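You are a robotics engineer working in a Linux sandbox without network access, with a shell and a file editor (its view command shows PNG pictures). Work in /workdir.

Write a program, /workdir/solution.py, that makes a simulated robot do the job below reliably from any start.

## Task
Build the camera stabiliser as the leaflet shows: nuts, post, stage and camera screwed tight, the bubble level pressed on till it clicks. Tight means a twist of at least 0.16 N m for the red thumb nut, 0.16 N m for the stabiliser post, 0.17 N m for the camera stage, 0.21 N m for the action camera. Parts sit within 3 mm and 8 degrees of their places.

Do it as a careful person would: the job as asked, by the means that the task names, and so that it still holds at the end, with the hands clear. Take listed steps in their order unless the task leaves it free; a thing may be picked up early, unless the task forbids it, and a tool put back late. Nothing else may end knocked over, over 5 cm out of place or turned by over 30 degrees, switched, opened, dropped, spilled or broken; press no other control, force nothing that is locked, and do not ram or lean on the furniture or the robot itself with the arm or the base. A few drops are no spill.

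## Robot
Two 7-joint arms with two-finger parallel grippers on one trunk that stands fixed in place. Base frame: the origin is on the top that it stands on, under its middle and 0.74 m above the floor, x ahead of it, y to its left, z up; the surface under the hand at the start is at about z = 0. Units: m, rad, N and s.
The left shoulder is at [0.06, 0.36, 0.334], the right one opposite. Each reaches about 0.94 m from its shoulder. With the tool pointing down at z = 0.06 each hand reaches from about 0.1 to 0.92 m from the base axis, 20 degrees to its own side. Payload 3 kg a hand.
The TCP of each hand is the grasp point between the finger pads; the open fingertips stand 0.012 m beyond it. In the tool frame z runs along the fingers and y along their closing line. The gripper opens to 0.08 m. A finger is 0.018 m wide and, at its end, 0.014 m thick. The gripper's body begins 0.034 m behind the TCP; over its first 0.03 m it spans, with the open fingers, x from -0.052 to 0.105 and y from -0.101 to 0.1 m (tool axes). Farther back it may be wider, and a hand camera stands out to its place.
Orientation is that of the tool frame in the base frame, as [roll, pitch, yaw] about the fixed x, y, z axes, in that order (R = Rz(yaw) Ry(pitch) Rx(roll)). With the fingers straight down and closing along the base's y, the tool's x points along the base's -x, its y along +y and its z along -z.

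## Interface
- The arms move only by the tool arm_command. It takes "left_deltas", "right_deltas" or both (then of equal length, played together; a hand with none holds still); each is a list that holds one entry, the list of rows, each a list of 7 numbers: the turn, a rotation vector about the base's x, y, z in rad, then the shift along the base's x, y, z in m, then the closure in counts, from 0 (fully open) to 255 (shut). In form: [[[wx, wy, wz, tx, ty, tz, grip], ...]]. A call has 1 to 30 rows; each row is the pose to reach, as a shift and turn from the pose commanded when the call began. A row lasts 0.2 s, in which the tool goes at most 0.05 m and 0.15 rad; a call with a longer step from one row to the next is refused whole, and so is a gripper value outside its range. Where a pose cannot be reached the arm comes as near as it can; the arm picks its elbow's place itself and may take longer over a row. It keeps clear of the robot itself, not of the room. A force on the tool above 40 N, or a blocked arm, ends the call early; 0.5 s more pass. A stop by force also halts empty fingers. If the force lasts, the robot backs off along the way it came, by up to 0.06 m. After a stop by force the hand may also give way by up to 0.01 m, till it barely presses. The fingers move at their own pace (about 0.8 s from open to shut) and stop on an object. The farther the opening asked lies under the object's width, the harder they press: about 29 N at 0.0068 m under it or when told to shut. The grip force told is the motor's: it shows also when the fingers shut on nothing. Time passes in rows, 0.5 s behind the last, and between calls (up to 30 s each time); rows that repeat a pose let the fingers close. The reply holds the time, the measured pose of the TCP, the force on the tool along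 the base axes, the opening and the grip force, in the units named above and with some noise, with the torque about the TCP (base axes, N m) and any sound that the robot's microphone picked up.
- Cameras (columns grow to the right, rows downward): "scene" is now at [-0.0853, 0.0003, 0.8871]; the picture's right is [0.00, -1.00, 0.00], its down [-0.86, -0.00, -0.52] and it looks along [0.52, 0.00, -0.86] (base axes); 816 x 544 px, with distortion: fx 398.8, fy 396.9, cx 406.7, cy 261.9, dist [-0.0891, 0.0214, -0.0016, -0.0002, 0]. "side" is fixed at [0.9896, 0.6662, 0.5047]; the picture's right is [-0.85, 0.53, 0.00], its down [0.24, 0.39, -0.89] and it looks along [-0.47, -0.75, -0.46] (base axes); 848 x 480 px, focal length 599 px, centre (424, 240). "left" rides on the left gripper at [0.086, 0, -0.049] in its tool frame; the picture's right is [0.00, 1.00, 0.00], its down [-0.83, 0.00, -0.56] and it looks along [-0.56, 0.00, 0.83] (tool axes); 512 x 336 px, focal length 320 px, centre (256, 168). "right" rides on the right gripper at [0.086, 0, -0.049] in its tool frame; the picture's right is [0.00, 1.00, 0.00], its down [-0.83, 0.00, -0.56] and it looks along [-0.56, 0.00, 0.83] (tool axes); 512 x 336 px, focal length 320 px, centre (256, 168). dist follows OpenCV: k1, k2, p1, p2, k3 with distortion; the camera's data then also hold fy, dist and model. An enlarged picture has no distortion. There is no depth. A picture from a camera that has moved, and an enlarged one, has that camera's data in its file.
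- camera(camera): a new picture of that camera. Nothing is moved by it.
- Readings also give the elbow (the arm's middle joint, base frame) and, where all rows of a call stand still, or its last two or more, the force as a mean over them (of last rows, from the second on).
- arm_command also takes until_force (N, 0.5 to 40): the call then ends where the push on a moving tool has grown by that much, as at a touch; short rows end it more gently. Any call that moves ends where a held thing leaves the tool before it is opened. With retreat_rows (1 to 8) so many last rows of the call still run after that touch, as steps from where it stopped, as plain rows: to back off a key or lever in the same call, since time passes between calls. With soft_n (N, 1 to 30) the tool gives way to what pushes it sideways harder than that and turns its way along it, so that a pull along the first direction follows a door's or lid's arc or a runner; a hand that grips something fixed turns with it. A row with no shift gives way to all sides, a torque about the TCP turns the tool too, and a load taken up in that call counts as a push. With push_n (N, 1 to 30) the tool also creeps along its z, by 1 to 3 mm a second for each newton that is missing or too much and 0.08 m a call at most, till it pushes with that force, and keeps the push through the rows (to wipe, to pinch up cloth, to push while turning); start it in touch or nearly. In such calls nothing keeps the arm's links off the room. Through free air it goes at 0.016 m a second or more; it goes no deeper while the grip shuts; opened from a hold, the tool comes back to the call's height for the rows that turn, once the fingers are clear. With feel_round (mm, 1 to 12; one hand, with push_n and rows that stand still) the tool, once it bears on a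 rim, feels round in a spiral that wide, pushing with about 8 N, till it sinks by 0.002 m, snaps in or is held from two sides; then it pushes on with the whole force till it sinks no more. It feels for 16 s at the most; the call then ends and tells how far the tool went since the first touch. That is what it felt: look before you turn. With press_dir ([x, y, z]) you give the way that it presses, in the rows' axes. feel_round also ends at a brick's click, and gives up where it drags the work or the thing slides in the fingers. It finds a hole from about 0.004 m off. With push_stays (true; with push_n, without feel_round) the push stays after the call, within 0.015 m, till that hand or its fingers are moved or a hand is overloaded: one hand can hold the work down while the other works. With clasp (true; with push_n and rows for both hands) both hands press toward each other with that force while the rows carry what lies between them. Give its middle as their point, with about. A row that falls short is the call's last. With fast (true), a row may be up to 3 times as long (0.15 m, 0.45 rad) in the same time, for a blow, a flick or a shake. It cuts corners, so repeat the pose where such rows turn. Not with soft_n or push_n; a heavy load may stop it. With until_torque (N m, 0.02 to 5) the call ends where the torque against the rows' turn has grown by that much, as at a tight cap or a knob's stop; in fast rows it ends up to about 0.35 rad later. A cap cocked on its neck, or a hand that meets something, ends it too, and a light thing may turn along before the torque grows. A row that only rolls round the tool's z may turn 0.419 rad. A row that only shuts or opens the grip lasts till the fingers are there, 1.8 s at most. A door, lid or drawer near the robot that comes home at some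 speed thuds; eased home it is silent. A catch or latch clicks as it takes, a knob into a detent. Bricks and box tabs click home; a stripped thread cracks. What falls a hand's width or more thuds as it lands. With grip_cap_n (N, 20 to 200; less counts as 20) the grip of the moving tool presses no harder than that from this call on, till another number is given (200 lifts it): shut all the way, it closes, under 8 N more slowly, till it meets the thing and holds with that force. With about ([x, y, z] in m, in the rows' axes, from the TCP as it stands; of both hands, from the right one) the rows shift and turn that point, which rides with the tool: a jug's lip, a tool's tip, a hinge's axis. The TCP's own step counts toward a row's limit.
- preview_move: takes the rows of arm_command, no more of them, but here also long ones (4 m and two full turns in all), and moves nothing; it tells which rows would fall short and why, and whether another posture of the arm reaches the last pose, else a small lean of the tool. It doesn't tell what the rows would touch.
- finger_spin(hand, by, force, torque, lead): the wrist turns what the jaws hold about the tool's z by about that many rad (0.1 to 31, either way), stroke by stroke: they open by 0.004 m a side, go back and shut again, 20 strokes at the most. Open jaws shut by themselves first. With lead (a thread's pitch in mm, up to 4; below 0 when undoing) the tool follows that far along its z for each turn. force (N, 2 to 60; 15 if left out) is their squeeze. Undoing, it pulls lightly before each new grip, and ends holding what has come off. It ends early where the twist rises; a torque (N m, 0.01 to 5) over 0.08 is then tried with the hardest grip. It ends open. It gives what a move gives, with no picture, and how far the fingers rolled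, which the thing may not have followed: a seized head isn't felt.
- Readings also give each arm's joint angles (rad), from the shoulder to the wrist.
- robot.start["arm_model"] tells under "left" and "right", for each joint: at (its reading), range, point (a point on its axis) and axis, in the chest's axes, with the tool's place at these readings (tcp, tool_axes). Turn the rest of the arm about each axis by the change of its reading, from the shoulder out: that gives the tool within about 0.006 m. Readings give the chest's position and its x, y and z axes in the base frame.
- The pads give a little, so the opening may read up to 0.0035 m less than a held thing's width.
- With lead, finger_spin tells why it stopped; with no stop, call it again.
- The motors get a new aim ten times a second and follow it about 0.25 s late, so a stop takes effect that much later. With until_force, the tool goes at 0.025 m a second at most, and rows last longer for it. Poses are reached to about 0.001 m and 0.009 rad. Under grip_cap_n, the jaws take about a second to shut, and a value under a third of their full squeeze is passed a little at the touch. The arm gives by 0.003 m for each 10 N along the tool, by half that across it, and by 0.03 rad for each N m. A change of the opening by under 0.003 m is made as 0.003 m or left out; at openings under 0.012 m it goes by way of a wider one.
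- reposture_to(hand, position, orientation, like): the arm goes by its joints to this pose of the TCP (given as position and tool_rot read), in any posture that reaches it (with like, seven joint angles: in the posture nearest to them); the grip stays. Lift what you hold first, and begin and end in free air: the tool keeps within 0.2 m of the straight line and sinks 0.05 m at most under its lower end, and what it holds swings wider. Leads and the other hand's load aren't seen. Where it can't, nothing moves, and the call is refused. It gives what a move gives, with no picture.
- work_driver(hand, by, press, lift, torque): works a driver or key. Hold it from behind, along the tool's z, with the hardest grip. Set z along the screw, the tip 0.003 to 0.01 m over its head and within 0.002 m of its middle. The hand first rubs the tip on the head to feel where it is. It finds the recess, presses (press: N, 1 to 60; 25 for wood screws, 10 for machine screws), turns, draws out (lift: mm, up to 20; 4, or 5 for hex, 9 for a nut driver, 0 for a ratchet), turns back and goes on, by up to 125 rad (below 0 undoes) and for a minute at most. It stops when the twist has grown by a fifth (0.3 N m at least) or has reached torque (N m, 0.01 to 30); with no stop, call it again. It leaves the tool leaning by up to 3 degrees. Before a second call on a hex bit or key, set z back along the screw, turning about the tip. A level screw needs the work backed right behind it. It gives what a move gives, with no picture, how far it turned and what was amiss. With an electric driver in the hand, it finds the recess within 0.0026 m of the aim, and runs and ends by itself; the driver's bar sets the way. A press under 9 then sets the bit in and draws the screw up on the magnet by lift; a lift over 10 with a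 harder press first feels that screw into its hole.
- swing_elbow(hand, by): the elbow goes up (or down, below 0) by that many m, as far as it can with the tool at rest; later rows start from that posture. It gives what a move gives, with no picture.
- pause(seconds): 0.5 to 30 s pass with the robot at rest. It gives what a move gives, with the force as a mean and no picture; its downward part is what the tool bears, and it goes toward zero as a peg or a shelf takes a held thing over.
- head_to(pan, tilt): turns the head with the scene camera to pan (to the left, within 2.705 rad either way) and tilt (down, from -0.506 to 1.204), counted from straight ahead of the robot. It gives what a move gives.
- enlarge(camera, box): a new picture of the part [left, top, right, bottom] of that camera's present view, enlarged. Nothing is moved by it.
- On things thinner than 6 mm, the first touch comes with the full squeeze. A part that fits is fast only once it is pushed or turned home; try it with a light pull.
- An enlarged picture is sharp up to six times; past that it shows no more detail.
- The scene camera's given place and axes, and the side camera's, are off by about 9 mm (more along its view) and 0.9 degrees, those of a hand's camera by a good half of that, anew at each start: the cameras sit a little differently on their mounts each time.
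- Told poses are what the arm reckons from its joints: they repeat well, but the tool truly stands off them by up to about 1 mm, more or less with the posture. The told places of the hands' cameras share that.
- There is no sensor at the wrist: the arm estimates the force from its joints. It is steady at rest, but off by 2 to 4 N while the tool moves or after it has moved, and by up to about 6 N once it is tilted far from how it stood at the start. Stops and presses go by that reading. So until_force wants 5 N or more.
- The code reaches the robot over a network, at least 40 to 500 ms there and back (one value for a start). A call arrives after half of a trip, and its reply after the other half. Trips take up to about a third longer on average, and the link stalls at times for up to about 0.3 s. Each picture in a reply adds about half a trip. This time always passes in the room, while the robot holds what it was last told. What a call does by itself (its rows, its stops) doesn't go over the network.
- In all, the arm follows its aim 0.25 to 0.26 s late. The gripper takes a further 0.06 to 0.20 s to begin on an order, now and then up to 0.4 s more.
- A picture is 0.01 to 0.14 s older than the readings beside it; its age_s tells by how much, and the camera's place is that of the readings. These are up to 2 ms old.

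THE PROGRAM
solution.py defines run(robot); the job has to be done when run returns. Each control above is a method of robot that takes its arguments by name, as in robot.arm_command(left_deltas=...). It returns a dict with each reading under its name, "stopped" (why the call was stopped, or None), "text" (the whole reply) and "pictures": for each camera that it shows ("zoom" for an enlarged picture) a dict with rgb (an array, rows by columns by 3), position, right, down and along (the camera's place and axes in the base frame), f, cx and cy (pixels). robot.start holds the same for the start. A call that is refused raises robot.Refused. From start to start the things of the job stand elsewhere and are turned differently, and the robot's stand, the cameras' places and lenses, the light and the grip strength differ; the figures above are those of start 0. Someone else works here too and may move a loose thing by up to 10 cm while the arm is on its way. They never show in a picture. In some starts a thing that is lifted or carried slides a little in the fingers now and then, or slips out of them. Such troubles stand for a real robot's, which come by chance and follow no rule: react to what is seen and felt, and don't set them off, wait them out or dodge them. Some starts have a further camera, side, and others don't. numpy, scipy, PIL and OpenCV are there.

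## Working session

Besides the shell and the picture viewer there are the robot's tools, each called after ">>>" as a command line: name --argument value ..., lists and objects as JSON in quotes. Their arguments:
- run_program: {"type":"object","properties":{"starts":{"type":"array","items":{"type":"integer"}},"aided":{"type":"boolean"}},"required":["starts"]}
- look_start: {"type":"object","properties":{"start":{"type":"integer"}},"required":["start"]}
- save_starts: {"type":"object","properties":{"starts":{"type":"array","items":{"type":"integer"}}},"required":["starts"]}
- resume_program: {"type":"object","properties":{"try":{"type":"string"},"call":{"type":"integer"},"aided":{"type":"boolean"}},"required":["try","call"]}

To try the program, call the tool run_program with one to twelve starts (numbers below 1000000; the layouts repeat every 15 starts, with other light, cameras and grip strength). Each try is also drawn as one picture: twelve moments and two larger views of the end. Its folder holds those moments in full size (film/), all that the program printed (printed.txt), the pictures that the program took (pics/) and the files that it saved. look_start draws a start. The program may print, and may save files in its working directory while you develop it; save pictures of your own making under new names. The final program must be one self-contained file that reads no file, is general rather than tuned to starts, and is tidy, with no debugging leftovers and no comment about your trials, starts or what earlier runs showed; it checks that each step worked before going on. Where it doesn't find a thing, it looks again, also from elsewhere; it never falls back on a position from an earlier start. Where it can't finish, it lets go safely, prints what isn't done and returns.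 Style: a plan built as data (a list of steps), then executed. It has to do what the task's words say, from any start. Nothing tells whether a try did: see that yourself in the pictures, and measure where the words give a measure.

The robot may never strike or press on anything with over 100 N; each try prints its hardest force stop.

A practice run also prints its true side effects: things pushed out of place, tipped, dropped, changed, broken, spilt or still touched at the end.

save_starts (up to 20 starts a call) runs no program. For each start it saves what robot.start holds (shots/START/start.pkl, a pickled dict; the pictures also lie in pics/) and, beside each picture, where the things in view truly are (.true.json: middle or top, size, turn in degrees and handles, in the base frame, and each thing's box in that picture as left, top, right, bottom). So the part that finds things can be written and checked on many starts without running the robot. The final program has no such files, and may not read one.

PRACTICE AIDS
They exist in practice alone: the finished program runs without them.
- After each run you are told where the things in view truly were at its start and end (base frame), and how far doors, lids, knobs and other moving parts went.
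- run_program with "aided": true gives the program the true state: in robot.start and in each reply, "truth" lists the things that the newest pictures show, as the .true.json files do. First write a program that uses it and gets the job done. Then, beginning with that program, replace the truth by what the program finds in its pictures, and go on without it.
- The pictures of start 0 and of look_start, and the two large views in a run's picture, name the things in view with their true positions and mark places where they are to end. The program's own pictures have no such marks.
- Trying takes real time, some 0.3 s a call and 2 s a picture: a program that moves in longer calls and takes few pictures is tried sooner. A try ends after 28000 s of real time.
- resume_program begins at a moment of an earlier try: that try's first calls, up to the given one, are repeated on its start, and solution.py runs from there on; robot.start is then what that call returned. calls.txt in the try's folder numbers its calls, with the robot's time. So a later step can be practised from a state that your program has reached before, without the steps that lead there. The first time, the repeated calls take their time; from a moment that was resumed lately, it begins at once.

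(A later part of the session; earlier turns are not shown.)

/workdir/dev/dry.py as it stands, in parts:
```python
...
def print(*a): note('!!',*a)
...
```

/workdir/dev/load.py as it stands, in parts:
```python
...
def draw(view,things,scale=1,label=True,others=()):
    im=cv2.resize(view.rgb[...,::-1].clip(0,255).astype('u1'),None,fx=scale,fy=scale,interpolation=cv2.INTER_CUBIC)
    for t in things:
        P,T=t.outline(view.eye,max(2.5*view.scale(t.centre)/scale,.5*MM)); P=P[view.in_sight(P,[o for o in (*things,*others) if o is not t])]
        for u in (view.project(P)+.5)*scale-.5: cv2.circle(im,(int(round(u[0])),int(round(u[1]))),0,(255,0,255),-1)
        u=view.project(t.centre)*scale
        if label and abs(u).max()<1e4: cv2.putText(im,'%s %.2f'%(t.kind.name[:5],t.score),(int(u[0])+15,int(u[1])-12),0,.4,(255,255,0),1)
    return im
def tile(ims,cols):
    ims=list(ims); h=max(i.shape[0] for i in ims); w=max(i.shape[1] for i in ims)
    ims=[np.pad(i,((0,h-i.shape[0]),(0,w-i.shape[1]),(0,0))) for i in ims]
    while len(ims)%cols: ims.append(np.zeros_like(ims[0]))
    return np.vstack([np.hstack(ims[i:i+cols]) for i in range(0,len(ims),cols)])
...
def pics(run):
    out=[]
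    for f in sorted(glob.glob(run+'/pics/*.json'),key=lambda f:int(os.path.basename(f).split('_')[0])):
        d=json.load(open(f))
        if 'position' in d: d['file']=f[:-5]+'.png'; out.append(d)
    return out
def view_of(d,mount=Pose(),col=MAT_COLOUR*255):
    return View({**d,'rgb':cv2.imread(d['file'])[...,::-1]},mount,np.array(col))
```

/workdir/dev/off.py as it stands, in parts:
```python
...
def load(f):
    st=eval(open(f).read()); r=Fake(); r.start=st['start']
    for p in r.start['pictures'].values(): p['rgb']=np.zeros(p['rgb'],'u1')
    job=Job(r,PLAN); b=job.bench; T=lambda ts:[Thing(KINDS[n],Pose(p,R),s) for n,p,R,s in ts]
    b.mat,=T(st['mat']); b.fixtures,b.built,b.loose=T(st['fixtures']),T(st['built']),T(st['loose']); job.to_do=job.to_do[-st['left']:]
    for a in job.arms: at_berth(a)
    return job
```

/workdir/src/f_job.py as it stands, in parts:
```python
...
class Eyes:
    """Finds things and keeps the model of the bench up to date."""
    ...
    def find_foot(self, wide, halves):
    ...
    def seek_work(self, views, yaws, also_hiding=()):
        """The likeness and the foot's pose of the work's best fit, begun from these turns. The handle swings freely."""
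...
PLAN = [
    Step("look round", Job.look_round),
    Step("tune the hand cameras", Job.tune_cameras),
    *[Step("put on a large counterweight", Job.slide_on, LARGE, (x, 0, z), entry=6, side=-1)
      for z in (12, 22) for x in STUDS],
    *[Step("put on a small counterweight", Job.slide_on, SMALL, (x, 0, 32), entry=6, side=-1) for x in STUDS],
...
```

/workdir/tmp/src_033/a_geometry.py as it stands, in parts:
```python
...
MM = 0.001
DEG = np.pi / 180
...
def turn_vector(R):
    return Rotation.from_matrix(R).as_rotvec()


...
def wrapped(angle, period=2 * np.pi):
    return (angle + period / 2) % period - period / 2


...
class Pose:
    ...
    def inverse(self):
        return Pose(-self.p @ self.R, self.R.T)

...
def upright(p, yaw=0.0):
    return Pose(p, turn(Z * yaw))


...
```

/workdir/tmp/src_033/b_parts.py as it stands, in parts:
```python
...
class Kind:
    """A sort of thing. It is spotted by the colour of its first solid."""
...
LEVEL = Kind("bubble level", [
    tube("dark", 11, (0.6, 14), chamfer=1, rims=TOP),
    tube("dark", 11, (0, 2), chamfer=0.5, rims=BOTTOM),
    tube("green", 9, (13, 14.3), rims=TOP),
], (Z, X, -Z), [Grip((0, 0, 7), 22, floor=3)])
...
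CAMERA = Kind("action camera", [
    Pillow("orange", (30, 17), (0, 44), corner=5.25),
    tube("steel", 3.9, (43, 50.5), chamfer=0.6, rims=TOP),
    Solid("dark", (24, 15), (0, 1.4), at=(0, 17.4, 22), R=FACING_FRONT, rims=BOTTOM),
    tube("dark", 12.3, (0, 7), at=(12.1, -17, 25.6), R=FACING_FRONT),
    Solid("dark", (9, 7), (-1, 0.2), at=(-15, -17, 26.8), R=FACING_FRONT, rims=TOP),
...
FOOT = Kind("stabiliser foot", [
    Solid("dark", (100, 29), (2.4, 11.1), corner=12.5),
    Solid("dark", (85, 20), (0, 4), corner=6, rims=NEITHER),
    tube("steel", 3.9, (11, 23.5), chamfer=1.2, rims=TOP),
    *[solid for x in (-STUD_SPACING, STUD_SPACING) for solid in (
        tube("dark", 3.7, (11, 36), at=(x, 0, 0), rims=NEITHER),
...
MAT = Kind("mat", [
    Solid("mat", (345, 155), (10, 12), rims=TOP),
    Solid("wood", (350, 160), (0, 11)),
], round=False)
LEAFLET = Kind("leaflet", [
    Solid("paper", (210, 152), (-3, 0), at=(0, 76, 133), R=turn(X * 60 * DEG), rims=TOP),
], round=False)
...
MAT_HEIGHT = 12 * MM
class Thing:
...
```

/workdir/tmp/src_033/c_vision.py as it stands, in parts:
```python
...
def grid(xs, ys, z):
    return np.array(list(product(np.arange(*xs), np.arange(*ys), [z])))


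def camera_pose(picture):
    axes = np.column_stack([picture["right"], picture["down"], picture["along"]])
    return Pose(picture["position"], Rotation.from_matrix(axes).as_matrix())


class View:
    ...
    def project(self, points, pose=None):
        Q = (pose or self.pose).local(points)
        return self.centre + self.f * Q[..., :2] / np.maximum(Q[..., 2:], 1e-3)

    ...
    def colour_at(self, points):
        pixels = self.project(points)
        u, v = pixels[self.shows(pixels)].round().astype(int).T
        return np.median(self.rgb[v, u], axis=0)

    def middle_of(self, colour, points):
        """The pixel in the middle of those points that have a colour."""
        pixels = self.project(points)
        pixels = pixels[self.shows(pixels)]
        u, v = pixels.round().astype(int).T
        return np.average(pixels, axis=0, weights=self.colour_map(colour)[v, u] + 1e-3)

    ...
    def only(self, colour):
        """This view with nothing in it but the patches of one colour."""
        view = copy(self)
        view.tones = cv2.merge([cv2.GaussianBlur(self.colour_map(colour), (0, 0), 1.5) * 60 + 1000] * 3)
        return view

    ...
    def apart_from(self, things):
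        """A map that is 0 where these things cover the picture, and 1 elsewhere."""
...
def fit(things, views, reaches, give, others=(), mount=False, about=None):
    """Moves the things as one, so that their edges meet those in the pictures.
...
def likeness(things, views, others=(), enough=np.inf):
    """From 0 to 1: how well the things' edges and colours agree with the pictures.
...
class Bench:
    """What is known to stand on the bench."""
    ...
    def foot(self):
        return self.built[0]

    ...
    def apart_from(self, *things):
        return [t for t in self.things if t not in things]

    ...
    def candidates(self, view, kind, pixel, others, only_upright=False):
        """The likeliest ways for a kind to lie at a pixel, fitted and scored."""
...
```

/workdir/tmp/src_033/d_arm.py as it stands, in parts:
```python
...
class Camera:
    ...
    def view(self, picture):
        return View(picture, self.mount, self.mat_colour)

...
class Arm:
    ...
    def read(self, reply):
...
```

```bash
cd /workdir; head -40 runs/033_start1506/calls.txt; ls runs/033_start1506/pics | head -40; cat runs/033_start1506/pics/678_zoom.json; cat runs/033_start1506/pics/682_zoom.json; sed -n 60,173p src/b_parts.py
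```

```text
1 1.4 s arm_command
2 3.5 s reposture_to
3 4.5 s arm_command
4 7.3 s reposture_to
5 8.5 s head_to
6 8.6 s camera
7 8.7 s enlarge
8 9.2 s enlarge
9 9.4 s enlarge
10 33.6 s arm_command
11 33.7 s enlarge
12 37.0 s arm_command
13 37.1 s enlarge
14 39.5 s arm_command
15 39.6 s enlarge
16 42.2 s arm_command
17 42.3 s enlarge
18 46.0 s arm_command
19 46.1 s enlarge
20 49.1 s arm_command
21 49.2 s enlarge
22 51.7 s arm_command
23 51.8 s enlarge
24 54.1 s arm_command
25 54.2 s enlarge
26 57.1 s arm_command
27 60.6 s reposture_to
28 65.0 s arm_command
29 65.1 s enlarge
30 68.9 s arm_command
31 69.0 s enlarge
32 71.8 s arm_command
33 71.9 s enlarge
34 74.6 s arm_command
35 74.7 s enlarge
36 77.3 s arm_command
37 77.4 s enlarge
38 79.8 s arm_command
39 79.9 s enlarge
40 82.2 s arm_command
000_left.json
000_left.png
000_right.json
000_right.png
000_scene.json
000_scene.png
000_side.json
000_side.png
007_scene.json
007_scene.png
008_zoom.json
008_zoom.png
009_zoom.json
009_zoom.png
010_zoom.json
010_zoom.png
013_zoom.json
013_zoom.png
015_zoom.json
015_zoom.png
018_zoom.json
018_zoom.png
020_zoom.json
020_zoom.png
023_zoom.json
023_zoom.png
025_zoom.json
025_zoom.png
028_zoom.json
028_zoom.png
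030_zoom.json
030_zoom.png
036_zoom.json
036_zoom.png
038_zoom.json
038_zoom.png
041_zoom.json
041_zoom.png
043_zoom.json
043_zoom.png
{"position": [-0.0835, -0.0001, 0.889], "right": [-0.0005, -1.0, 0.0], "down": [-0.8414, 0.0004, -0.5404], "along": [0.5404, -0.0003, -0.8414], "f": 1048.6, "cx": 56.2, "cy": 221.0, "age_s": 0.052}{"position": [0.3677, -0.118, 0.3446], "right": [-0.0031, 1.0, 0.0031], "down": [0.8284, 0.0008, 0.5602], "along": [0.5602, 0.0043, -0.8284], "f": 489.0, "cx": 255.2, "cy": 172.6, "age_s": 0.051}STAGE = Kind("camera stage", [
    tube("dark", 24, (12, 22), chamfer=1),
    tube("dark", 13.75, (0, 12.5), rims=BOTTOM),
    tube("steel", 20, (21, 22.3), rims=TOP),
    tube("steel", 3.1, (22, 28), chamfer=0.8),
], (Z, X, unit(X - 0.85 * Z), unit(X + 0.85 * Z), unit(0.3 * X - Z)), [Grip((0, 0, 17), 48)], steady=25)
POST = Kind("stabiliser post", [
    tube("dark", 10.25, (13.5, 109.5), rims=NEITHER),
    tube("steel", 11, (0, 14)),
    tube("steel", 11, (109, 116), chamfer=0.5),
    tube("steel", 7, (115, 155.5), chamfer=1.75, rims=TOP),
    tube("steel", 3.9, (154, 165), chamfer=1, rims=TOP),
], (Z, X), [Grip((0, 0, 146), 14), Grip((0, 0, 85), 20.5, tilt=None)], steady=3)
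CAMERA = Kind("action camera", [
    Pillow("orange", (30, 17), (0, 44), corner=5.25),
    tube("steel", 3.9, (43, 50.5), chamfer=0.6, rims=TOP),
    Solid("dark", (24, 15), (0, 1.4), at=(0, 17.4, 22), R=FACING_FRONT, rims=BOTTOM),
    tube("dark", 12.3, (0, 7), at=(12.1, -17, 25.6), R=FACING_FRONT),
    Solid("dark", (9, 7), (-1, 0.2), at=(-15, -17, 26.8), R=FACING_FRONT, rims=TOP),
    tube("dark", 3.3, (-0.2, 1), rims=BOTTOM),
    tube("red", 4, (43, 45), at=(-20, 0, 0), rims=TOP, keep_off=4),
], (Z, *(unit(Y + slope * X) for slope in (0.25, 0.5, 0.8)), -Y, X, -X, unit(0.48 * Y - Z), unit(-0.48 * Y - Z)),
    [Grip((0, 0, 30), 60, X), Grip((-14, 0, 24), 34.5, Y, None), Grip((14, -3.3, 25), 41.5, Y, None),
     Grip((16, 0, 22), 44, Z, None)],
    round=False, halfway=(unit(Y + 0.25 * X), X, -X), steady=11)
HANDLE = Kind("gimbal handle", [
    tube("blue", 16, (0, 20), bore=7.5, chamfer=0.6),
    Solid("steel", (4, 20.5), (8, 16), at=(0, -35.5, 0)),
    tube("steel", 4.25, (-3, 16.5), at=(0, -56, 0), rims=TOP),
    tube("dark", 12.25, (-60, -2), chamfer=3.25, at=(0, -56, 0)),
], (Z, X, -X, unit(Y - Z)), [Grip((0, 0, 13), 32), Grip((0, -56, -25), 24.5, Y, (55, 96)),
                             Grip((0, -33, 12), 9.5, Z, None)], round=False, ready=(X, -X), steady=15, droop=3.5)
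STUD_SPACING = 72
FOOT = Kind("stabiliser foot", [
    Solid("dark", (100, 29), (2.4, 11.1), corner=12.5),
    Solid("dark", (85, 20), (0, 4), corner=6, rims=NEITHER),
    tube("steel", 3.9, (11, 23.5), chamfer=1.2, rims=TOP),
    *[solid for x in (-STUD_SPACING, STUD_SPACING) for solid in (
        tube("dark", 3.7, (11, 36), at=(x, 0, 0), rims=NEITHER),
        tube("steel", 3.9, (35, 53.8), chamfer=1.2, at=(x, 0, 0), rims=TOP))],
], round=False)
PEG = Kind("wooden peg", [tube("wood", 14, (0, 62)), tube("wood", 7, (61, 78), chamfer=1, rims=TOP)])
PIN = Kind("pin that the post stood on", [tube("steel", 4, (0, 12))])
MAT = Kind("mat", [
    Solid("mat", (345, 155), (10, 12), rims=TOP),
    Solid("wood", (350, 160), (0, 11)),
], round=False)
LEAFLET = Kind("leaflet", [
    Solid("paper", (210, 152), (-3, 0), at=(0, 76, 133), R=turn(X * 60 * DEG), rims=TOP),
], round=False)
FINGER = Kind("finger", [
    Solid("dark", (9.7, 8), (-8, 12.7), at=(0, 7.5, 0)),
    Solid("dark", (11, 13), (-34, -8), at=(0, 12.5, 0)),
], round=False)
PARTS = (POST, CAMERA, HANDLE, STAGE, LARGE, SMALL, NUT, RING, COLLAR, LEVEL)
MAT_HEIGHT = 12 * MM


class Thing:
    def __init__(self, kind, pose, score=0.0):
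        self.kind, self.pose, self.score = kind, pose, score

    @property
    def centre(self):
        return self.pose(self.kind.centre)

    @property
    def hull(self):
        return self.pose(self.kind.hull)

    @property
    def top(self):
        return self.pose.p[2] + (self.kind.hull @ self.pose.R[2]).max()

    def moved(self, motion):
        return Thing(self.kind, motion @ self.pose, self.score)

    def distance(self, points):
        points = self.pose.local(points)
        return np.min([s.distance(points) - s.keep_off for s in self.kind.solids], axis=0)

    def blocks(self, points, eye):
        middle = points.mean(0)
        sight, off = eye - middle, self.centre - middle
        miss = norm(off - sight * np.clip(off @ sight / (sight @ sight), 0, 1))
        if miss > self.kind.radius + norm(points - middle).max():
            return np.zeros(len(points), bool)
        points, eye = self.pose.local(points), self.pose.local(eye)
        return np.any([s.blocks(points, eye) for s in self.kind.solids], axis=0)

    def outline(self, eye, step):
        """Points and tangents of the edges that the thing itself leaves in sight."""
        lines = [line for s in self.kind.solids for line in s.lines(self.pose.local(eye), step)]
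        points, tangents = self.pose(np.vstack([p for p, _ in lines])), np.vstack([t for _, t in lines])
        seen = ~self.blocks(points, eye)
        return points[seen], tangents[seen] @ self.pose.R.T

    def face(self, eye):
        """Points on the surface that is turned to the eye, and the index of their colour."""
        points, colours = [], []
        for solid in self.kind.solids:
            skin, normals = solid.skin(max(self.kind.radius / 6, 3 * MM))
            facing = (normals * unit(self.pose.local(eye) - skin)).sum(1) > 0.3
            points.append(self.pose(skin[facing] - normals[facing] * 0.05 * MM))
            colours += [list(COLOURS).index(solid.colour)] * facing.sum()
        points = np.vstack(points)
        seen = ~self.blocks(points, eye)
        return points[seen], np.array(colours, int)[seen]


def hidden(points, eye, things):
    return np.any([np.zeros(len(points), bool)] + [t.blocks(points, eye) for t in things if len(points)], axis=0)
```

```bash
cd /workdir; cat > dev/r1.py <<'EOF'
exec(open('/workdir/dev/load.py').read())
run='/workdir/runs/033_start1506'
P={int(os.path.basename(d['file']).split('_')[0]):d for d in pics(run) if 'zoom' in d['file']}
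def setup():
    bench=Bench()
    wide=view_of(P[8]); col=wide.mat_colour=wide.colour_at(grid((0.4,0.6,0.02),(-0.2,0.2,0.02),0))
    ahead = grid((0.3, 0.7, 0.01), (-0.55, 0.55, 0.01), 0)
    bench.mat = bench.candidates(wide, MAT, wide.middle_of("mat", ahead), [])[0]
    halves=[view_of(P[k],col=col) for k in (9,10)]
    sheet = Thing(Kind("sheet", MAT.solids[:1]), bench.mat.pose)
    mount = fit([sheet], [v.only("mat") for v in halves], (40, 25, 15, 8, 4, 3),(30, 30, 0, 0, 0, 5), mount=True)
    bench.mat.pose = sheet.pose
    for v in (wide,*halves): v.pose=v.told@mount
    between_arms = grid((0.1, 0.3, 0.005), (-0.27, 0.27, 0.005), 0.14)
    bench.fixtures = bench.candidates(wide, LEAFLET, wide.middle_of("paper", between_arms), [])[:1]
    eyes=Eyes.__new__(Eyes); eyes.bench=bench
    eyes.find_foot(wide,halves)
    print('foot at start',bench.foot.pose.p,bench.foot.pose.yaw/DEG)
    for s in PLAN:
        if s.seat and s.kind not in (CAMERA,LEVEL): bench.built.append(Thing(s.kind,bench.foot.pose@Pose(np.array(s.seat)*MM)@s.kind.hanging))
    return bench,eyes,mount,col
if __name__=='__main__':
    bench,eyes,mount,col=setup()
    halves=[view_of(P[k],mount,col) for k in (678,679)]; wide=view_of(P[680],mount,col)
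    t=time.time(); s,p=eyes.seek_work(halves,(0,)); print('seek',s,p.p,p.yaw/DEG,time.time()-t)
    t=time.time(); eyes.find_foot(wide,halves); print('foot',bench.foot.pose.p,bench.foot.pose.yaw/DEG,time.time()-t)
    s,p=eyes.seek_work(halves,(0,)); print('seek',s,p.p,p.yaw/DEG)
    hand=view_of(P[682],col=col)
    for yaws in ((0,0),(0, 0, *range(-4, -60, -5), 4, 9)):
        t=time.time(); s,p=eyes.seek_work([hand],yaws); print('hand',s,p.p,p.yaw/DEG,time.time()-t)
    cv2.imwrite('/workdir/tmp/v.png',tile([draw(v,bench.built,label=False) for v in (halves[1],hand)],2))
EOF
python dev/r1.py
```

```text
foot at start [ 0.493 -0.108  0.012] 88.92602515472592
seek 0.08459193034319626 [ 0.492 -0.107  0.012] 89.34114285836526 0.7159221172332764
foot [ 0.472 -0.104  0.012] 78.60228570381501 3.323604106903076
seek 0.4452691580975018 [ 0.472 -0.104  0.012] 78.6296713611889
hand 0.12258329214055044 [ 0.474 -0.097  0.012] 77.05296776948275 0.7625253200531006
hand 0.1678541558326194 [ 0.477 -0.096  0.012] 15.662453724853279 6.071857213973999
```

View /workdir/tmp/v.png

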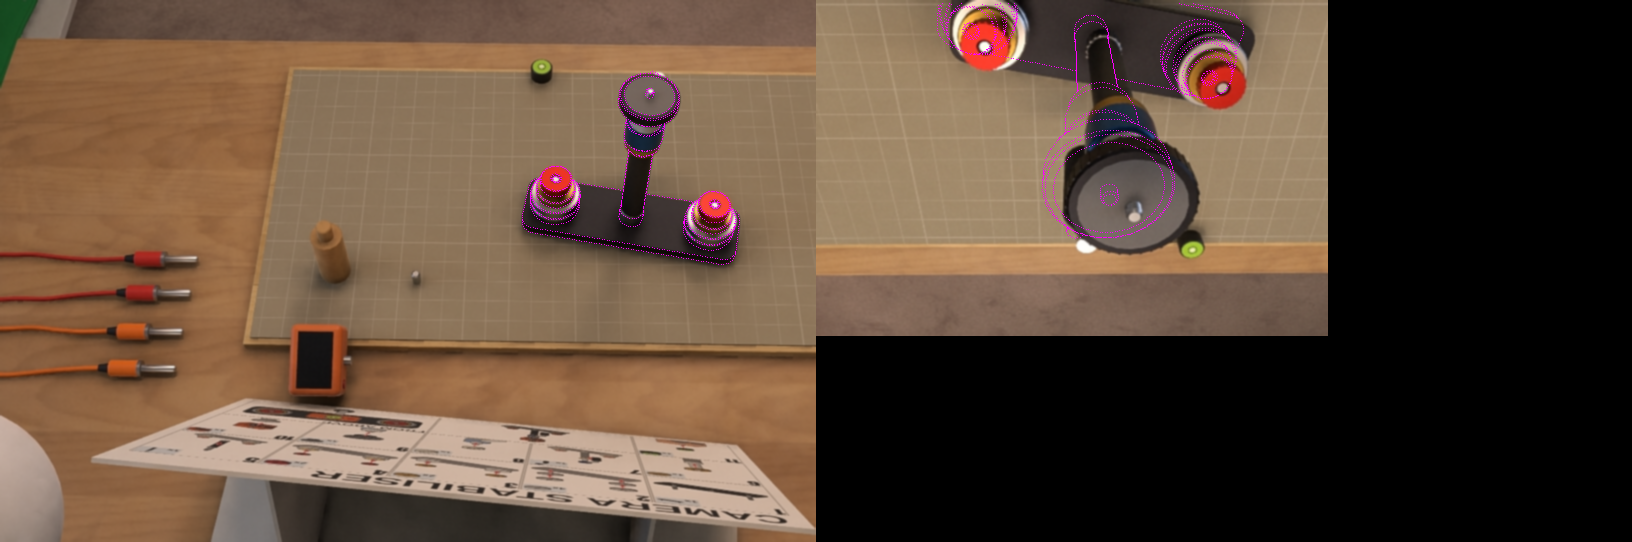

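```bash
cd /workdir; cat > dev/r2.py <<'EOF'
__name__='x'
exec(open('/workdir/dev/r1.py').read())
bench,eyes,mount,col=setup()
keys=sorted(P)
def calib(ks,first):
    global mount
    foot0=bench.foot; built=bench.built; bench.built=built[:1]
    seen_from_head, others = bench.foot.pose, bench.apart_from(bench.mat, bench.foot)
    m=Pose(); view=view_of(P[ks[0]],m,col)
    foot = bench.candidates(view, FOOT, view.project(bench.foot.centre), others)[0]; views=[view]
    for k in ks[1:]:
        views.append(view_of(P[k],m,col))
        fit([foot], views[-1:], (12, 8, 4), (10, 10, 0, 0, 0, 3), others)
        m = fit([foot], views, (10, 6, 3, 2), (10, 10, 0, 0, 0, 2), others, mount=True)
    m = fit([foot], views, (2, 1.5, 1, 1), (3, 3, 0, 0, 0, 1), others, mount=True)
    print([round(likeness([foot],[v],others),2) for v in views],foot.pose.p,foot.pose.yaw/DEG,m.p,turn_vector(m.R)/DEG)
    bench.built=built
    yaw = seen_from_head.yaw + wrapped(foot.pose.yaw - seen_from_head.yaw, np.pi)
    motion = upright(np.r_[foot.pose.p[:2], MAT_HEIGHT], yaw) @ seen_from_head.inverse()
    for thing in bench.things if first else bench.built: thing.pose = motion @ thing.pose
    if first:
        hp=camera_pose(P[8]); mount=hp.inverse()@motion@hp@mount
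    return m
enl=[int(l.split()[0]) for l in open(run+'/calls.txt') if 'enlarge' in l]
pic=dict(zip(enl,keys)); print([(c,pic[c]) for c in enl[:24]])
ml=calib([pic[c] for c in (11,13,15,17,19,21,23,25)],True)
mr=calib([pic[c] for c in enl[11:19]],False)
pickle.dump((ml.p,ml.R,mr.p,mr.R,mount.p,mount.R,bench.foot.pose.p,bench.foot.pose.R,bench.mat.pose.p,bench.mat.pose.R),open('/workdir/tmp/cal1506.pk','wb'))
halves=[view_of(P[k],mount,col) for k in (678,679)]; wide=view_of(P[680],mount,col)
eyes.find_foot(wide,halves); print('foot',bench.foot.pose.p,bench.foot.pose.yaw/DEG)
s,p=eyes.seek_work(halves,(0,)); print('seek',s,p.p,p.yaw/DEG)
ims=[]
stage=bench.built.pop()
for m in (ml,mr):
    hand=view_of(P[682],m,col)
    for yaws in ((0,0),(0, 0, *range(-4, -60, -5), 4, 9)):
        t=time.time(); s,p=eyes.seek_work([hand],yaws,[stage]); print('hand',s,p.p,p.yaw/DEG,time.time()-t)
    ims.append(draw(hand,[*bench.built,stage],2,label=False))
cv2.imwrite('/workdir/tmp/v.png',tile(ims,2))
EOF
python dev/r2.py
```

```text
foot at start [ 0.493 -0.108  0.012] 88.92602515472592
[(7, 8), (8, 9), (9, 10), (11, 13), (13, 15), (15, 18), (17, 20), (19, 23), (21, 25), (23, 28), (25, 30), (29, 36), (31, 38), (33, 41), (35, 43), (37, 46), (39, 48), (41, 50), (43, 53), (45, 55), (47, 58), (49, 60), (51, 63), (58, 71)]
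[np.float64(0.64), np.float64(0.69), np.float64(0.77), np.float64(0.64), np.float64(0.54), np.float64(0.71), np.float64(0.76), np.float64(0.77)] [ 0.494 -0.1    0.012] 90.0902349326922 [-0.001 -0.002  0.002] [1.007 0.133 0.159]
[np.float64(0.58), np.float64(0.63), np.float64(0.56), np.float64(0.68), np.float64(0.62), np.float64(0.75), np.float64(0.71), np.float64(0.7)] [ 0.496 -0.099  0.012] -89.96394182041203 [-0.    -0.     0.003] [-0.022 -0.233 -0.064]
foot [ 0.467 -0.118  0.012] 77.38330794727554
seek 0.06282721150393585 [ 0.469 -0.117  0.012] 77.62211125771195
hand 0.05616033828999732 [ 0.466 -0.118  0.012] 76.8233740713308 0.616156816482544
hand 0.05616033828999732 [ 0.466 -0.118  0.012] 76.8233740713308 5.346004486083984
hand 0.05294670270184928 [ 0.467 -0.119  0.012] 78.35167254109564 0.6700162887573242
hand 0.05294670270184928 [ 0.467 -0.119  0.012] 78.35167254109564 5.264052391052246
```

View /workdir/tmp/v.png

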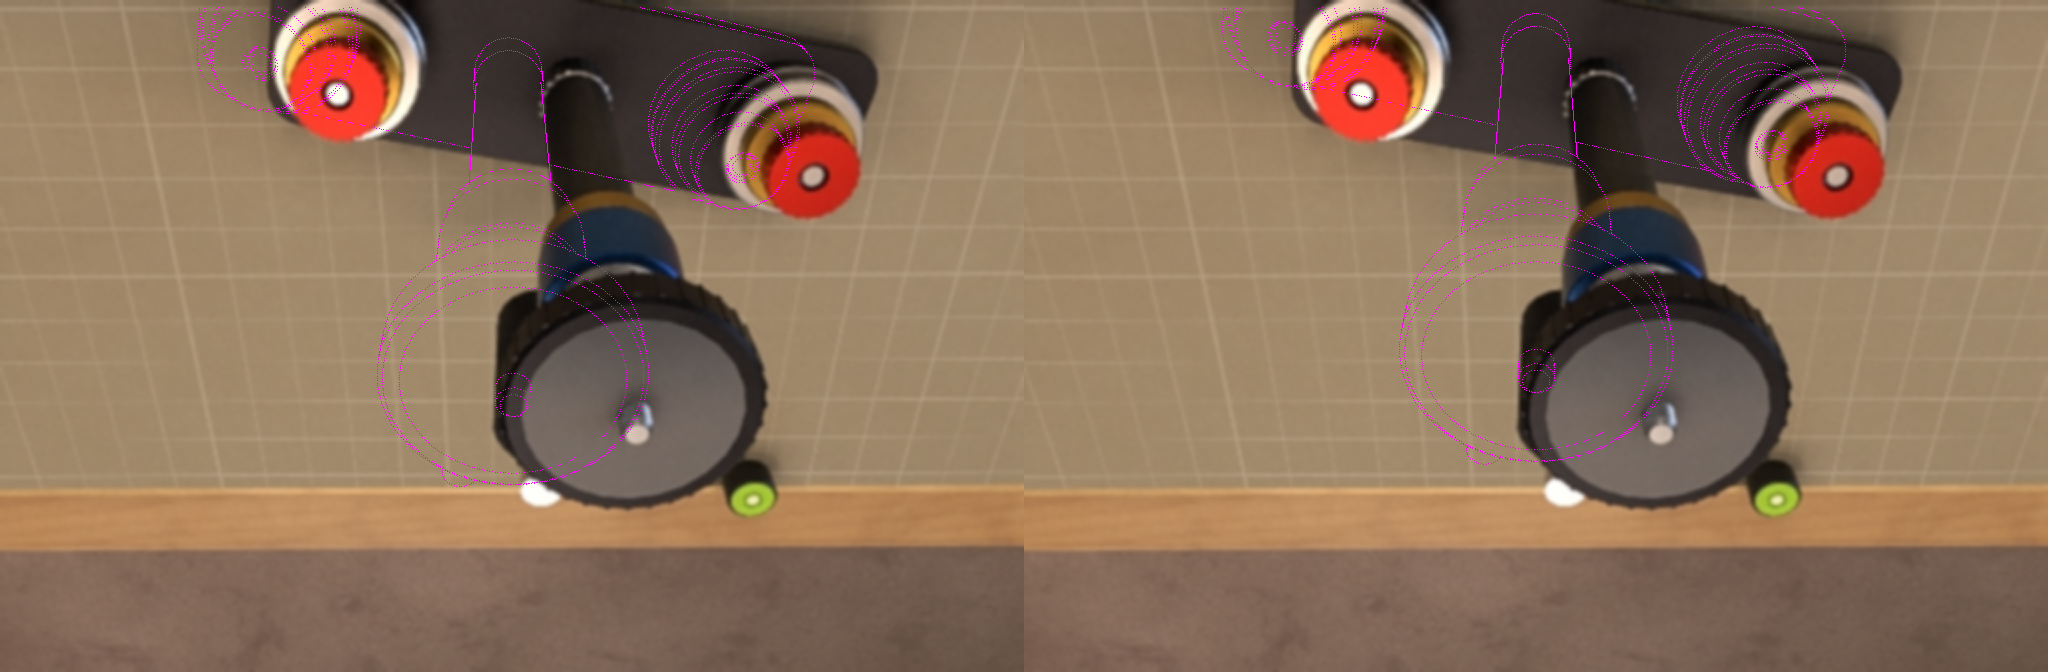

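```bash
cd /workdir; sed -n 95,230p src/a_geometry.py; sed -n 1,60p src/b_parts.py; for s in 129 131 1500 1501 1503 1504 1507 1508 1512 1513 1514; do echo == $s; cat runs/033_start$s/printed.txt; done
```

```text
        about = self.p if about is None else about
        R = turn(vector)
        return Pose(about + R @ (self.p - about), R @ self.R)

    @property
    def axis(self):
        return self.R[:, 2]

    @property
    def yaw(self):
        return np.arctan2(self.R[1, 0], self.R[0, 0])

    @property
    def tilt(self):
        return angle_between(self.axis, Z)


def upright(p, yaw=0.0):
    return Pose(p, turn(Z * yaw))


class Solid:
    """A prism along z with rounded corners, and perhaps a bore and chamfers."""

    def __init__(self, colour, half, z, corner=0.3, bore=0, chamfer=0, at=(0, 0, 0), R=np.eye(3),
                 rims=(True, True), keep_off=0):
        self.colour, self.rims, self.keep_off = colour, rims, keep_off * MM
        self.half = np.array([*half, (z[1] - z[0]) / 2]) * MM
        self.corner, self.bore, self.chamfer = corner * MM, bore * MM, chamfer * MM
        self.pose = Pose(np.array(at) * MM, R) @ Pose(Z * (z[0] + z[1]) / 2 * MM)
        self.radius = np.hypot(norm(self.half[:2] - self.corner) + self.corner, self.half[2])

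    def distance(self, points):
        Q = np.abs(self.pose.local(points))
        u, v = Q[..., 0] - self.half[0] + self.corner, Q[..., 1] - self.half[1] + self.corner
        side = np.hypot(np.maximum(u, 0), np.maximum(v, 0)) + np.minimum(np.maximum(u, v), 0) - self.corner
        if self.bore:
            side = np.maximum(side, self.bore - np.hypot(Q[..., 0], Q[..., 1]))
        end = Q[..., 2] - self.half[2]
        plain = np.hypot(np.maximum(side, 0), np.maximum(end, 0)) + np.minimum(np.maximum(side, end), 0)
        return np.maximum(plain, (side + end + self.chamfer) * 0.707)

    def blocks(self, points, eye):
        """Which points this solid hides from the eye."""
        start = self.pose.local(points)
        ray = self.pose.local(eye) - start + 1e-12
        a, b = (-self.half - start) / ray, (self.half - start) / ray
        near, far = np.maximum(np.minimum(a, b).max(1), 0), np.minimum(np.maximum(a, b).min(1), 1)
        hit = far > near
        if hit.any():
            t = near[hit, None] + (far - near)[hit, None] * np.linspace(0.02, 0.98, 12)
            samples = points[hit, None] + t[..., None] * (eye - points[hit])[:, None]
            hit[hit] = (self.distance(samples) < -0.1 * MM).any(1)
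        return hit

    def ring(self, core, radius, z, step):
        """Points and tangents round a rectangle grown by a radius."""
        angles = np.concatenate([(k + np.linspace(0, 1, 16)) * np.pi / 2 for k in range(5)])
        signs = np.repeat([(1, 1), (-1, 1), (-1, -1), (1, -1), (1, 1)], 16, axis=0)
        line = (signs * core + radius * np.c_[np.cos(angles), np.sin(angles)])[:65]
        along = np.r_[0, np.cumsum(norm(np.diff(line, axis=0)))]
        count = max(8, int(along[-1] / step))
        t = (np.arange(count) + 0.5) / count * along[-1]
        here, ahead = (np.c_[np.interp(s, along, line[:, 0]), np.interp(s, along, line[:, 1]), z + 0 * t]
                       for s in (t - 1e-5, t + 1e-5))
        return here, unit(ahead - here)

    def creases(self, step):
        core, c = self.half[:2] - self.corner, self.chamfer
        for sign, shown in zip((-1, 1), self.rims):
            for inset, drop in {(c, 0), (0, c)} if shown else ():
                z = sign * (self.half[2] - drop)
                yield self.ring(core, self.corner - inset, z, step)
                if self.bore:
                    yield self.ring(np.zeros(2), self.bore + inset, z, step)

    def grazed(self, eye, axis, length, step):
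        """The lines along one axis where sight from the eye grazes the rounded corners."""
        i, j = (axis + 1) % 3, (axis + 2) % 3
        count = max(2, int(2 * length / step))
        core = self.half - self.corner
        for a, b in product((1, -1), repeat=2):
            centre = np.array([a * core[i], b * core[j]])
            away = eye[[i, j]] - centre
            for sign in (1, -1):
                angle = np.arctan2(away[1], away[0]) + sign * np.arccos(min(1, self.corner / norm(away)))
                out = np.array([np.cos(angle), np.sin(angle)])
                if min(out * (a, b)) >= 0:
                    points = np.zeros((count, 3))
                    points[:, axis] = ((np.arange(count) + 0.5) / count * 2 - 1) * length
                    points[:, [i, j]] = centre + self.corner * out
                    yield points, np.tile(np.eye(3)[axis], (count, 1))

    def silhouettes(self, eye, step):
        return self.grazed(eye, 2, self.half[2] - self.chamfer, step)

    @lru_cache(maxsize=None)
    def fixed_lines(self, step):
        return list(self.creases(step))

    def lines(self, eye, step):
        """Points and tangents of all edges that may show from the eye."""
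        found = [*self.fixed_lines(step), *self.silhouettes(self.pose.local(eye), step)]
        return [(self.pose(points), tangents @ self.pose.R.T) for points, tangents in found]

    @lru_cache(maxsize=None)
    def skin(self, step):
        """Points spread over the surface, and their normals."""
        axes = [np.linspace(-h, h, int(2 * h / step) + 3) for h in self.half]
        points = np.array(list(product(*axes)))
        points = self.pose(points[(np.abs(points) > self.half - 1e-9).any(1)] * 1.01)
        for _ in range(3):
            depth = self.distance(points)
            normals = unit(np.column_stack([self.distance(points + 1e-6 * e) - depth for e in np.eye(3)]))
            points = points - depth[:, None] * normals
        return points, normals


class Pillow(Solid):
    """A box that is rounded on all its edges."""

    def distance(self, points):
        Q = np.abs(self.pose.local(points)) - self.half + self.corner
        return norm(np.maximum(Q, 0)) + np.minimum(Q.max(-1), 0) - self.corner

    def creases(self, step):
        return ()

    def silhouettes(self, eye, step):
        return [line for k in range(3) for line in self.grazed(eye, k, self.half[k] - self.corner, step)]


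def tube(colour, radius, z, **details):
    return Solid(colour, (radius, radius), z, corner=radius, **details)


# ---------------------------------------------------------------------------- the things

@dataclass(eq=False)
class Grip:
    """Where a part can be pinched, in its own frame. Round parts need no closing axis."""
    at: tuple
    width: float
    axis: np.ndarray = None
    tilt: tuple = (0, 1)      # tilts of the tool against the part's axis at which it can be mounted
    floor: float = 1.2        # how far over the part's base the fingertips stay


@dataclass(eq=False)
class Kind:
    """A sort of thing. It is spotted by the colour of its first solid."""
    name: str
    solids: list
    rests: tuple = (Z,)       # its directions that can point up where it lies
    grips: tuple = ()
    count: int = 1
    round: bool = True
    reversible: bool = False
    ready: tuple = (Z,)       # those rests from which it can be taken and mounted
    halfway: tuple = None     # the others on which it may be laid on its way there; by default all
    steady: float = 30        # degrees from which it falls back onto its base
    droop: float = 0          # degrees by which its weight tips it on its pin

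    def __post_init__(self):
        self.hull = np.vstack([s.skin(max(s.radius / 4, 3 * MM))[0] for s in self.solids])
        self.centre = (self.hull.min(0) + self.hull.max(0)) / 2
        self.radius = norm(self.hull - self.centre).max()
        self.height = self.hull[:, 2].max()
        self.hanging = Pose().turned(X * self.droop * DEG, self.solids[0].pose.p)
        spins = [turn(Z * a * DEG) for a in range(0, 360, 15 if self.round else 360)]
        ups = [spin @ up for up in (*self.ready, *(self.halfway or self.rests)) for spin in spins]
        self.ups = np.unique(np.round(ups, 6), axis=0)


def washer(name, colour, radius, height, bore, chamfer, count, rests=(Z,)):
    return Kind(name, [tube(colour, radius, (0, height), bore=bore, chamfer=chamfer)], rests,
                [Grip((0, 0, height / 2), 2 * radius)], count, reversible=True, ready=(Z, -Z))


TOP, BOTTOM, NEITHER = (False, True), (True, False), (False, False)
FACING_FRONT = turn(X * 90 * DEG)

LARGE = washer("large counterweight", "steel", 23, 10, 4.6, 1, 4, (Z, X))
SMALL = washer("small counterweight", "brass", 18, 9, 4.6, 1, 2, (Z, X))
RING = washer("bearing ring", "brass", 15, 8, 7.5, 0.5, 1, (Z, X))
COLLAR = washer("top collar", "steel", 13, 11, 7.5, 0.5, 1, (Z, X))
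NUT = Kind("red thumb nut", [
    tube("red", 14, (3.75, 14), bore=4.25, chamfer=0.6),
    tube("red", 9, (0, 4.6), bore=4.25, chamfer=0.5, rims=BOTTOM),
], (Z, X, -Z), [Grip((0, 0, 9), 28, floor=3.5)], count=2)
LEVEL = Kind("bubble level", [
    tube("dark", 11, (0.6, 14), chamfer=1, rims=TOP),
    tube("dark", 11, (0, 2), chamfer=0.5, rims=BOTTOM),
    tube("green", 9, (13, 14.3), rims=TOP),
], (Z, X, -Z), [Grip((0, 0, 7), 22, floor=3)])
STAGE = Kind("camera stage", [
== 129
The red thumb nut bears a twist of 0.40 N m.
The red thumb nut bears a twist of 0.38 N m.
The stabiliser post bears a twist of 0.21 N m.
The camera stage bears a twist of 0.24 N m.
The action camera bears a twist of 0.29 N m.
The bubble level has clicked home.
The stabiliser is built.
== 131
screw on a thumb nut: the red thumb nut is not between the fingers
The red thumb nut bears a twist of 0.22 N m.
The red thumb nut bears a twist of 0.28 N m.
The stabiliser post bears a twist of 0.24 N m.
The camera stage bears a twist of 0.24 N m.
The action camera bears a twist of 0.26 N m.
The bubble level has clicked home.
The stabiliser is built.
== 1500
The red thumb nut bears a twist of 0.33 N m.
The red thumb nut bears a twist of 0.30 N m.
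The stabiliser post bears a twist of 0.24 N m.
put on the bearing ring: the bearing ring is not between the fingers
put on the handle: the gimbal handle is not where it was seen
put on the handle: the gimbal handle is not where it was seen
The camera stage bears a twist of 0.26 N m.
The action camera bears a twist of 0.26 N m.
The bubble level has clicked home.
The stabiliser is built.
== 1501
put on a large counterweight: the large counterweight slipped out of the fingers
put on a large counterweight: the large counterweight is not where it was seen
put on a small counterweight: the small counterweight has moved
The red thumb nut bears a twist of 0.28 N m.
The red thumb nut bears a twist of 0.28 N m.
The stabiliser post bears a twist of 0.22 N m.
The camera stage bears a twist of 0.22 N m.
The action camera bears a twist of 0.28 N m.
The bubble level has clicked home.
The stabiliser is built.
== 1503
The red thumb nut bears a twist of 0.27 N m.
The red thumb nut bears a twist of 0.25 N m.
The stabiliser post bears a twist of 0.20 N m.
The camera stage bears a twist of 0.22 N m.
The action camera bears a twist of 0.28 N m.
The bubble level has clicked home.
The stabiliser is built.
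== 1504
The red thumb nut bears a twist of 0.26 N m.
The red thumb nut bears a twist of 0.27 N m.
The stabiliser post bears a twist of 0.26 N m.
The camera stage bears a twist of 0.24 N m.
screw on the camera: the action camera does not lie in the fingers as it should
The action camera bears a twist of 0.31 N m.
The bubble level has clicked home.
The stabiliser is built.
== 1507
put on a large counterweight: the large counterweight slipped out of the fingers
The red thumb nut bears a twist of 0.35 N m.
The red thumb nut bears a twist of 0.33 N m.
The stabiliser post bears a twist of 0.24 N m.
The camera stage bears a twist of 0.27 N m.
The action camera bears a twist of 0.30 N m.
The bubble level has clicked home.
The stabiliser is built.
== 1508
The red thumb nut bears a twist of 0.32 N m.
The red thumb nut bears a twist of 0.36 N m.
The stabiliser post bears a twist of 0.20 N m.
The camera stage bears a twist of 0.21 N m.
The action camera bears a twist of 0.25 N m.
The bubble level has clicked home.
The stabiliser is built.
== 1512
put on a large counterweight: the large counterweight has moved
put on a small counterweight: the small counterweight slipped out of the fingers
The red thumb nut bears a twist of 0.31 N m.
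The red thumb nut bears a twist of 0.33 N m.
The stabiliser post bears a twist of 0.27 N m.
The camera stage bears a twist of 0.20 N m.
The action camera bears a twist of 0.29 N m.
The bubble level has clicked home.
The stabiliser is built.
== 1513
The red thumb nut bears a twist of 0.28 N m.
The red thumb nut bears a twist of 0.29 N m.
The stabiliser post bears a twist of 0.27 N m.
put on the handle: the gimbal handle slipped out of the fingers
The camera stage bears a twist of 0.24 N m.
The action camera bears a twist of 0.29 N m.
The bubble level has clicked home.
The stabiliser is built.
== 1514
put on a small counterweight: the small counterweight has moved
The red thumb nut bears a twist of 0.30 N m.
The red thumb nut bears a twist of 0.28 N m.
The stabiliser post bears a twist of 0.23 N m.
The camera stage bears a twist of 0.21 N m.
The action camera bears a twist of 0.27 N m.
The bubble level has clicked home.
The stabiliser is built.
```

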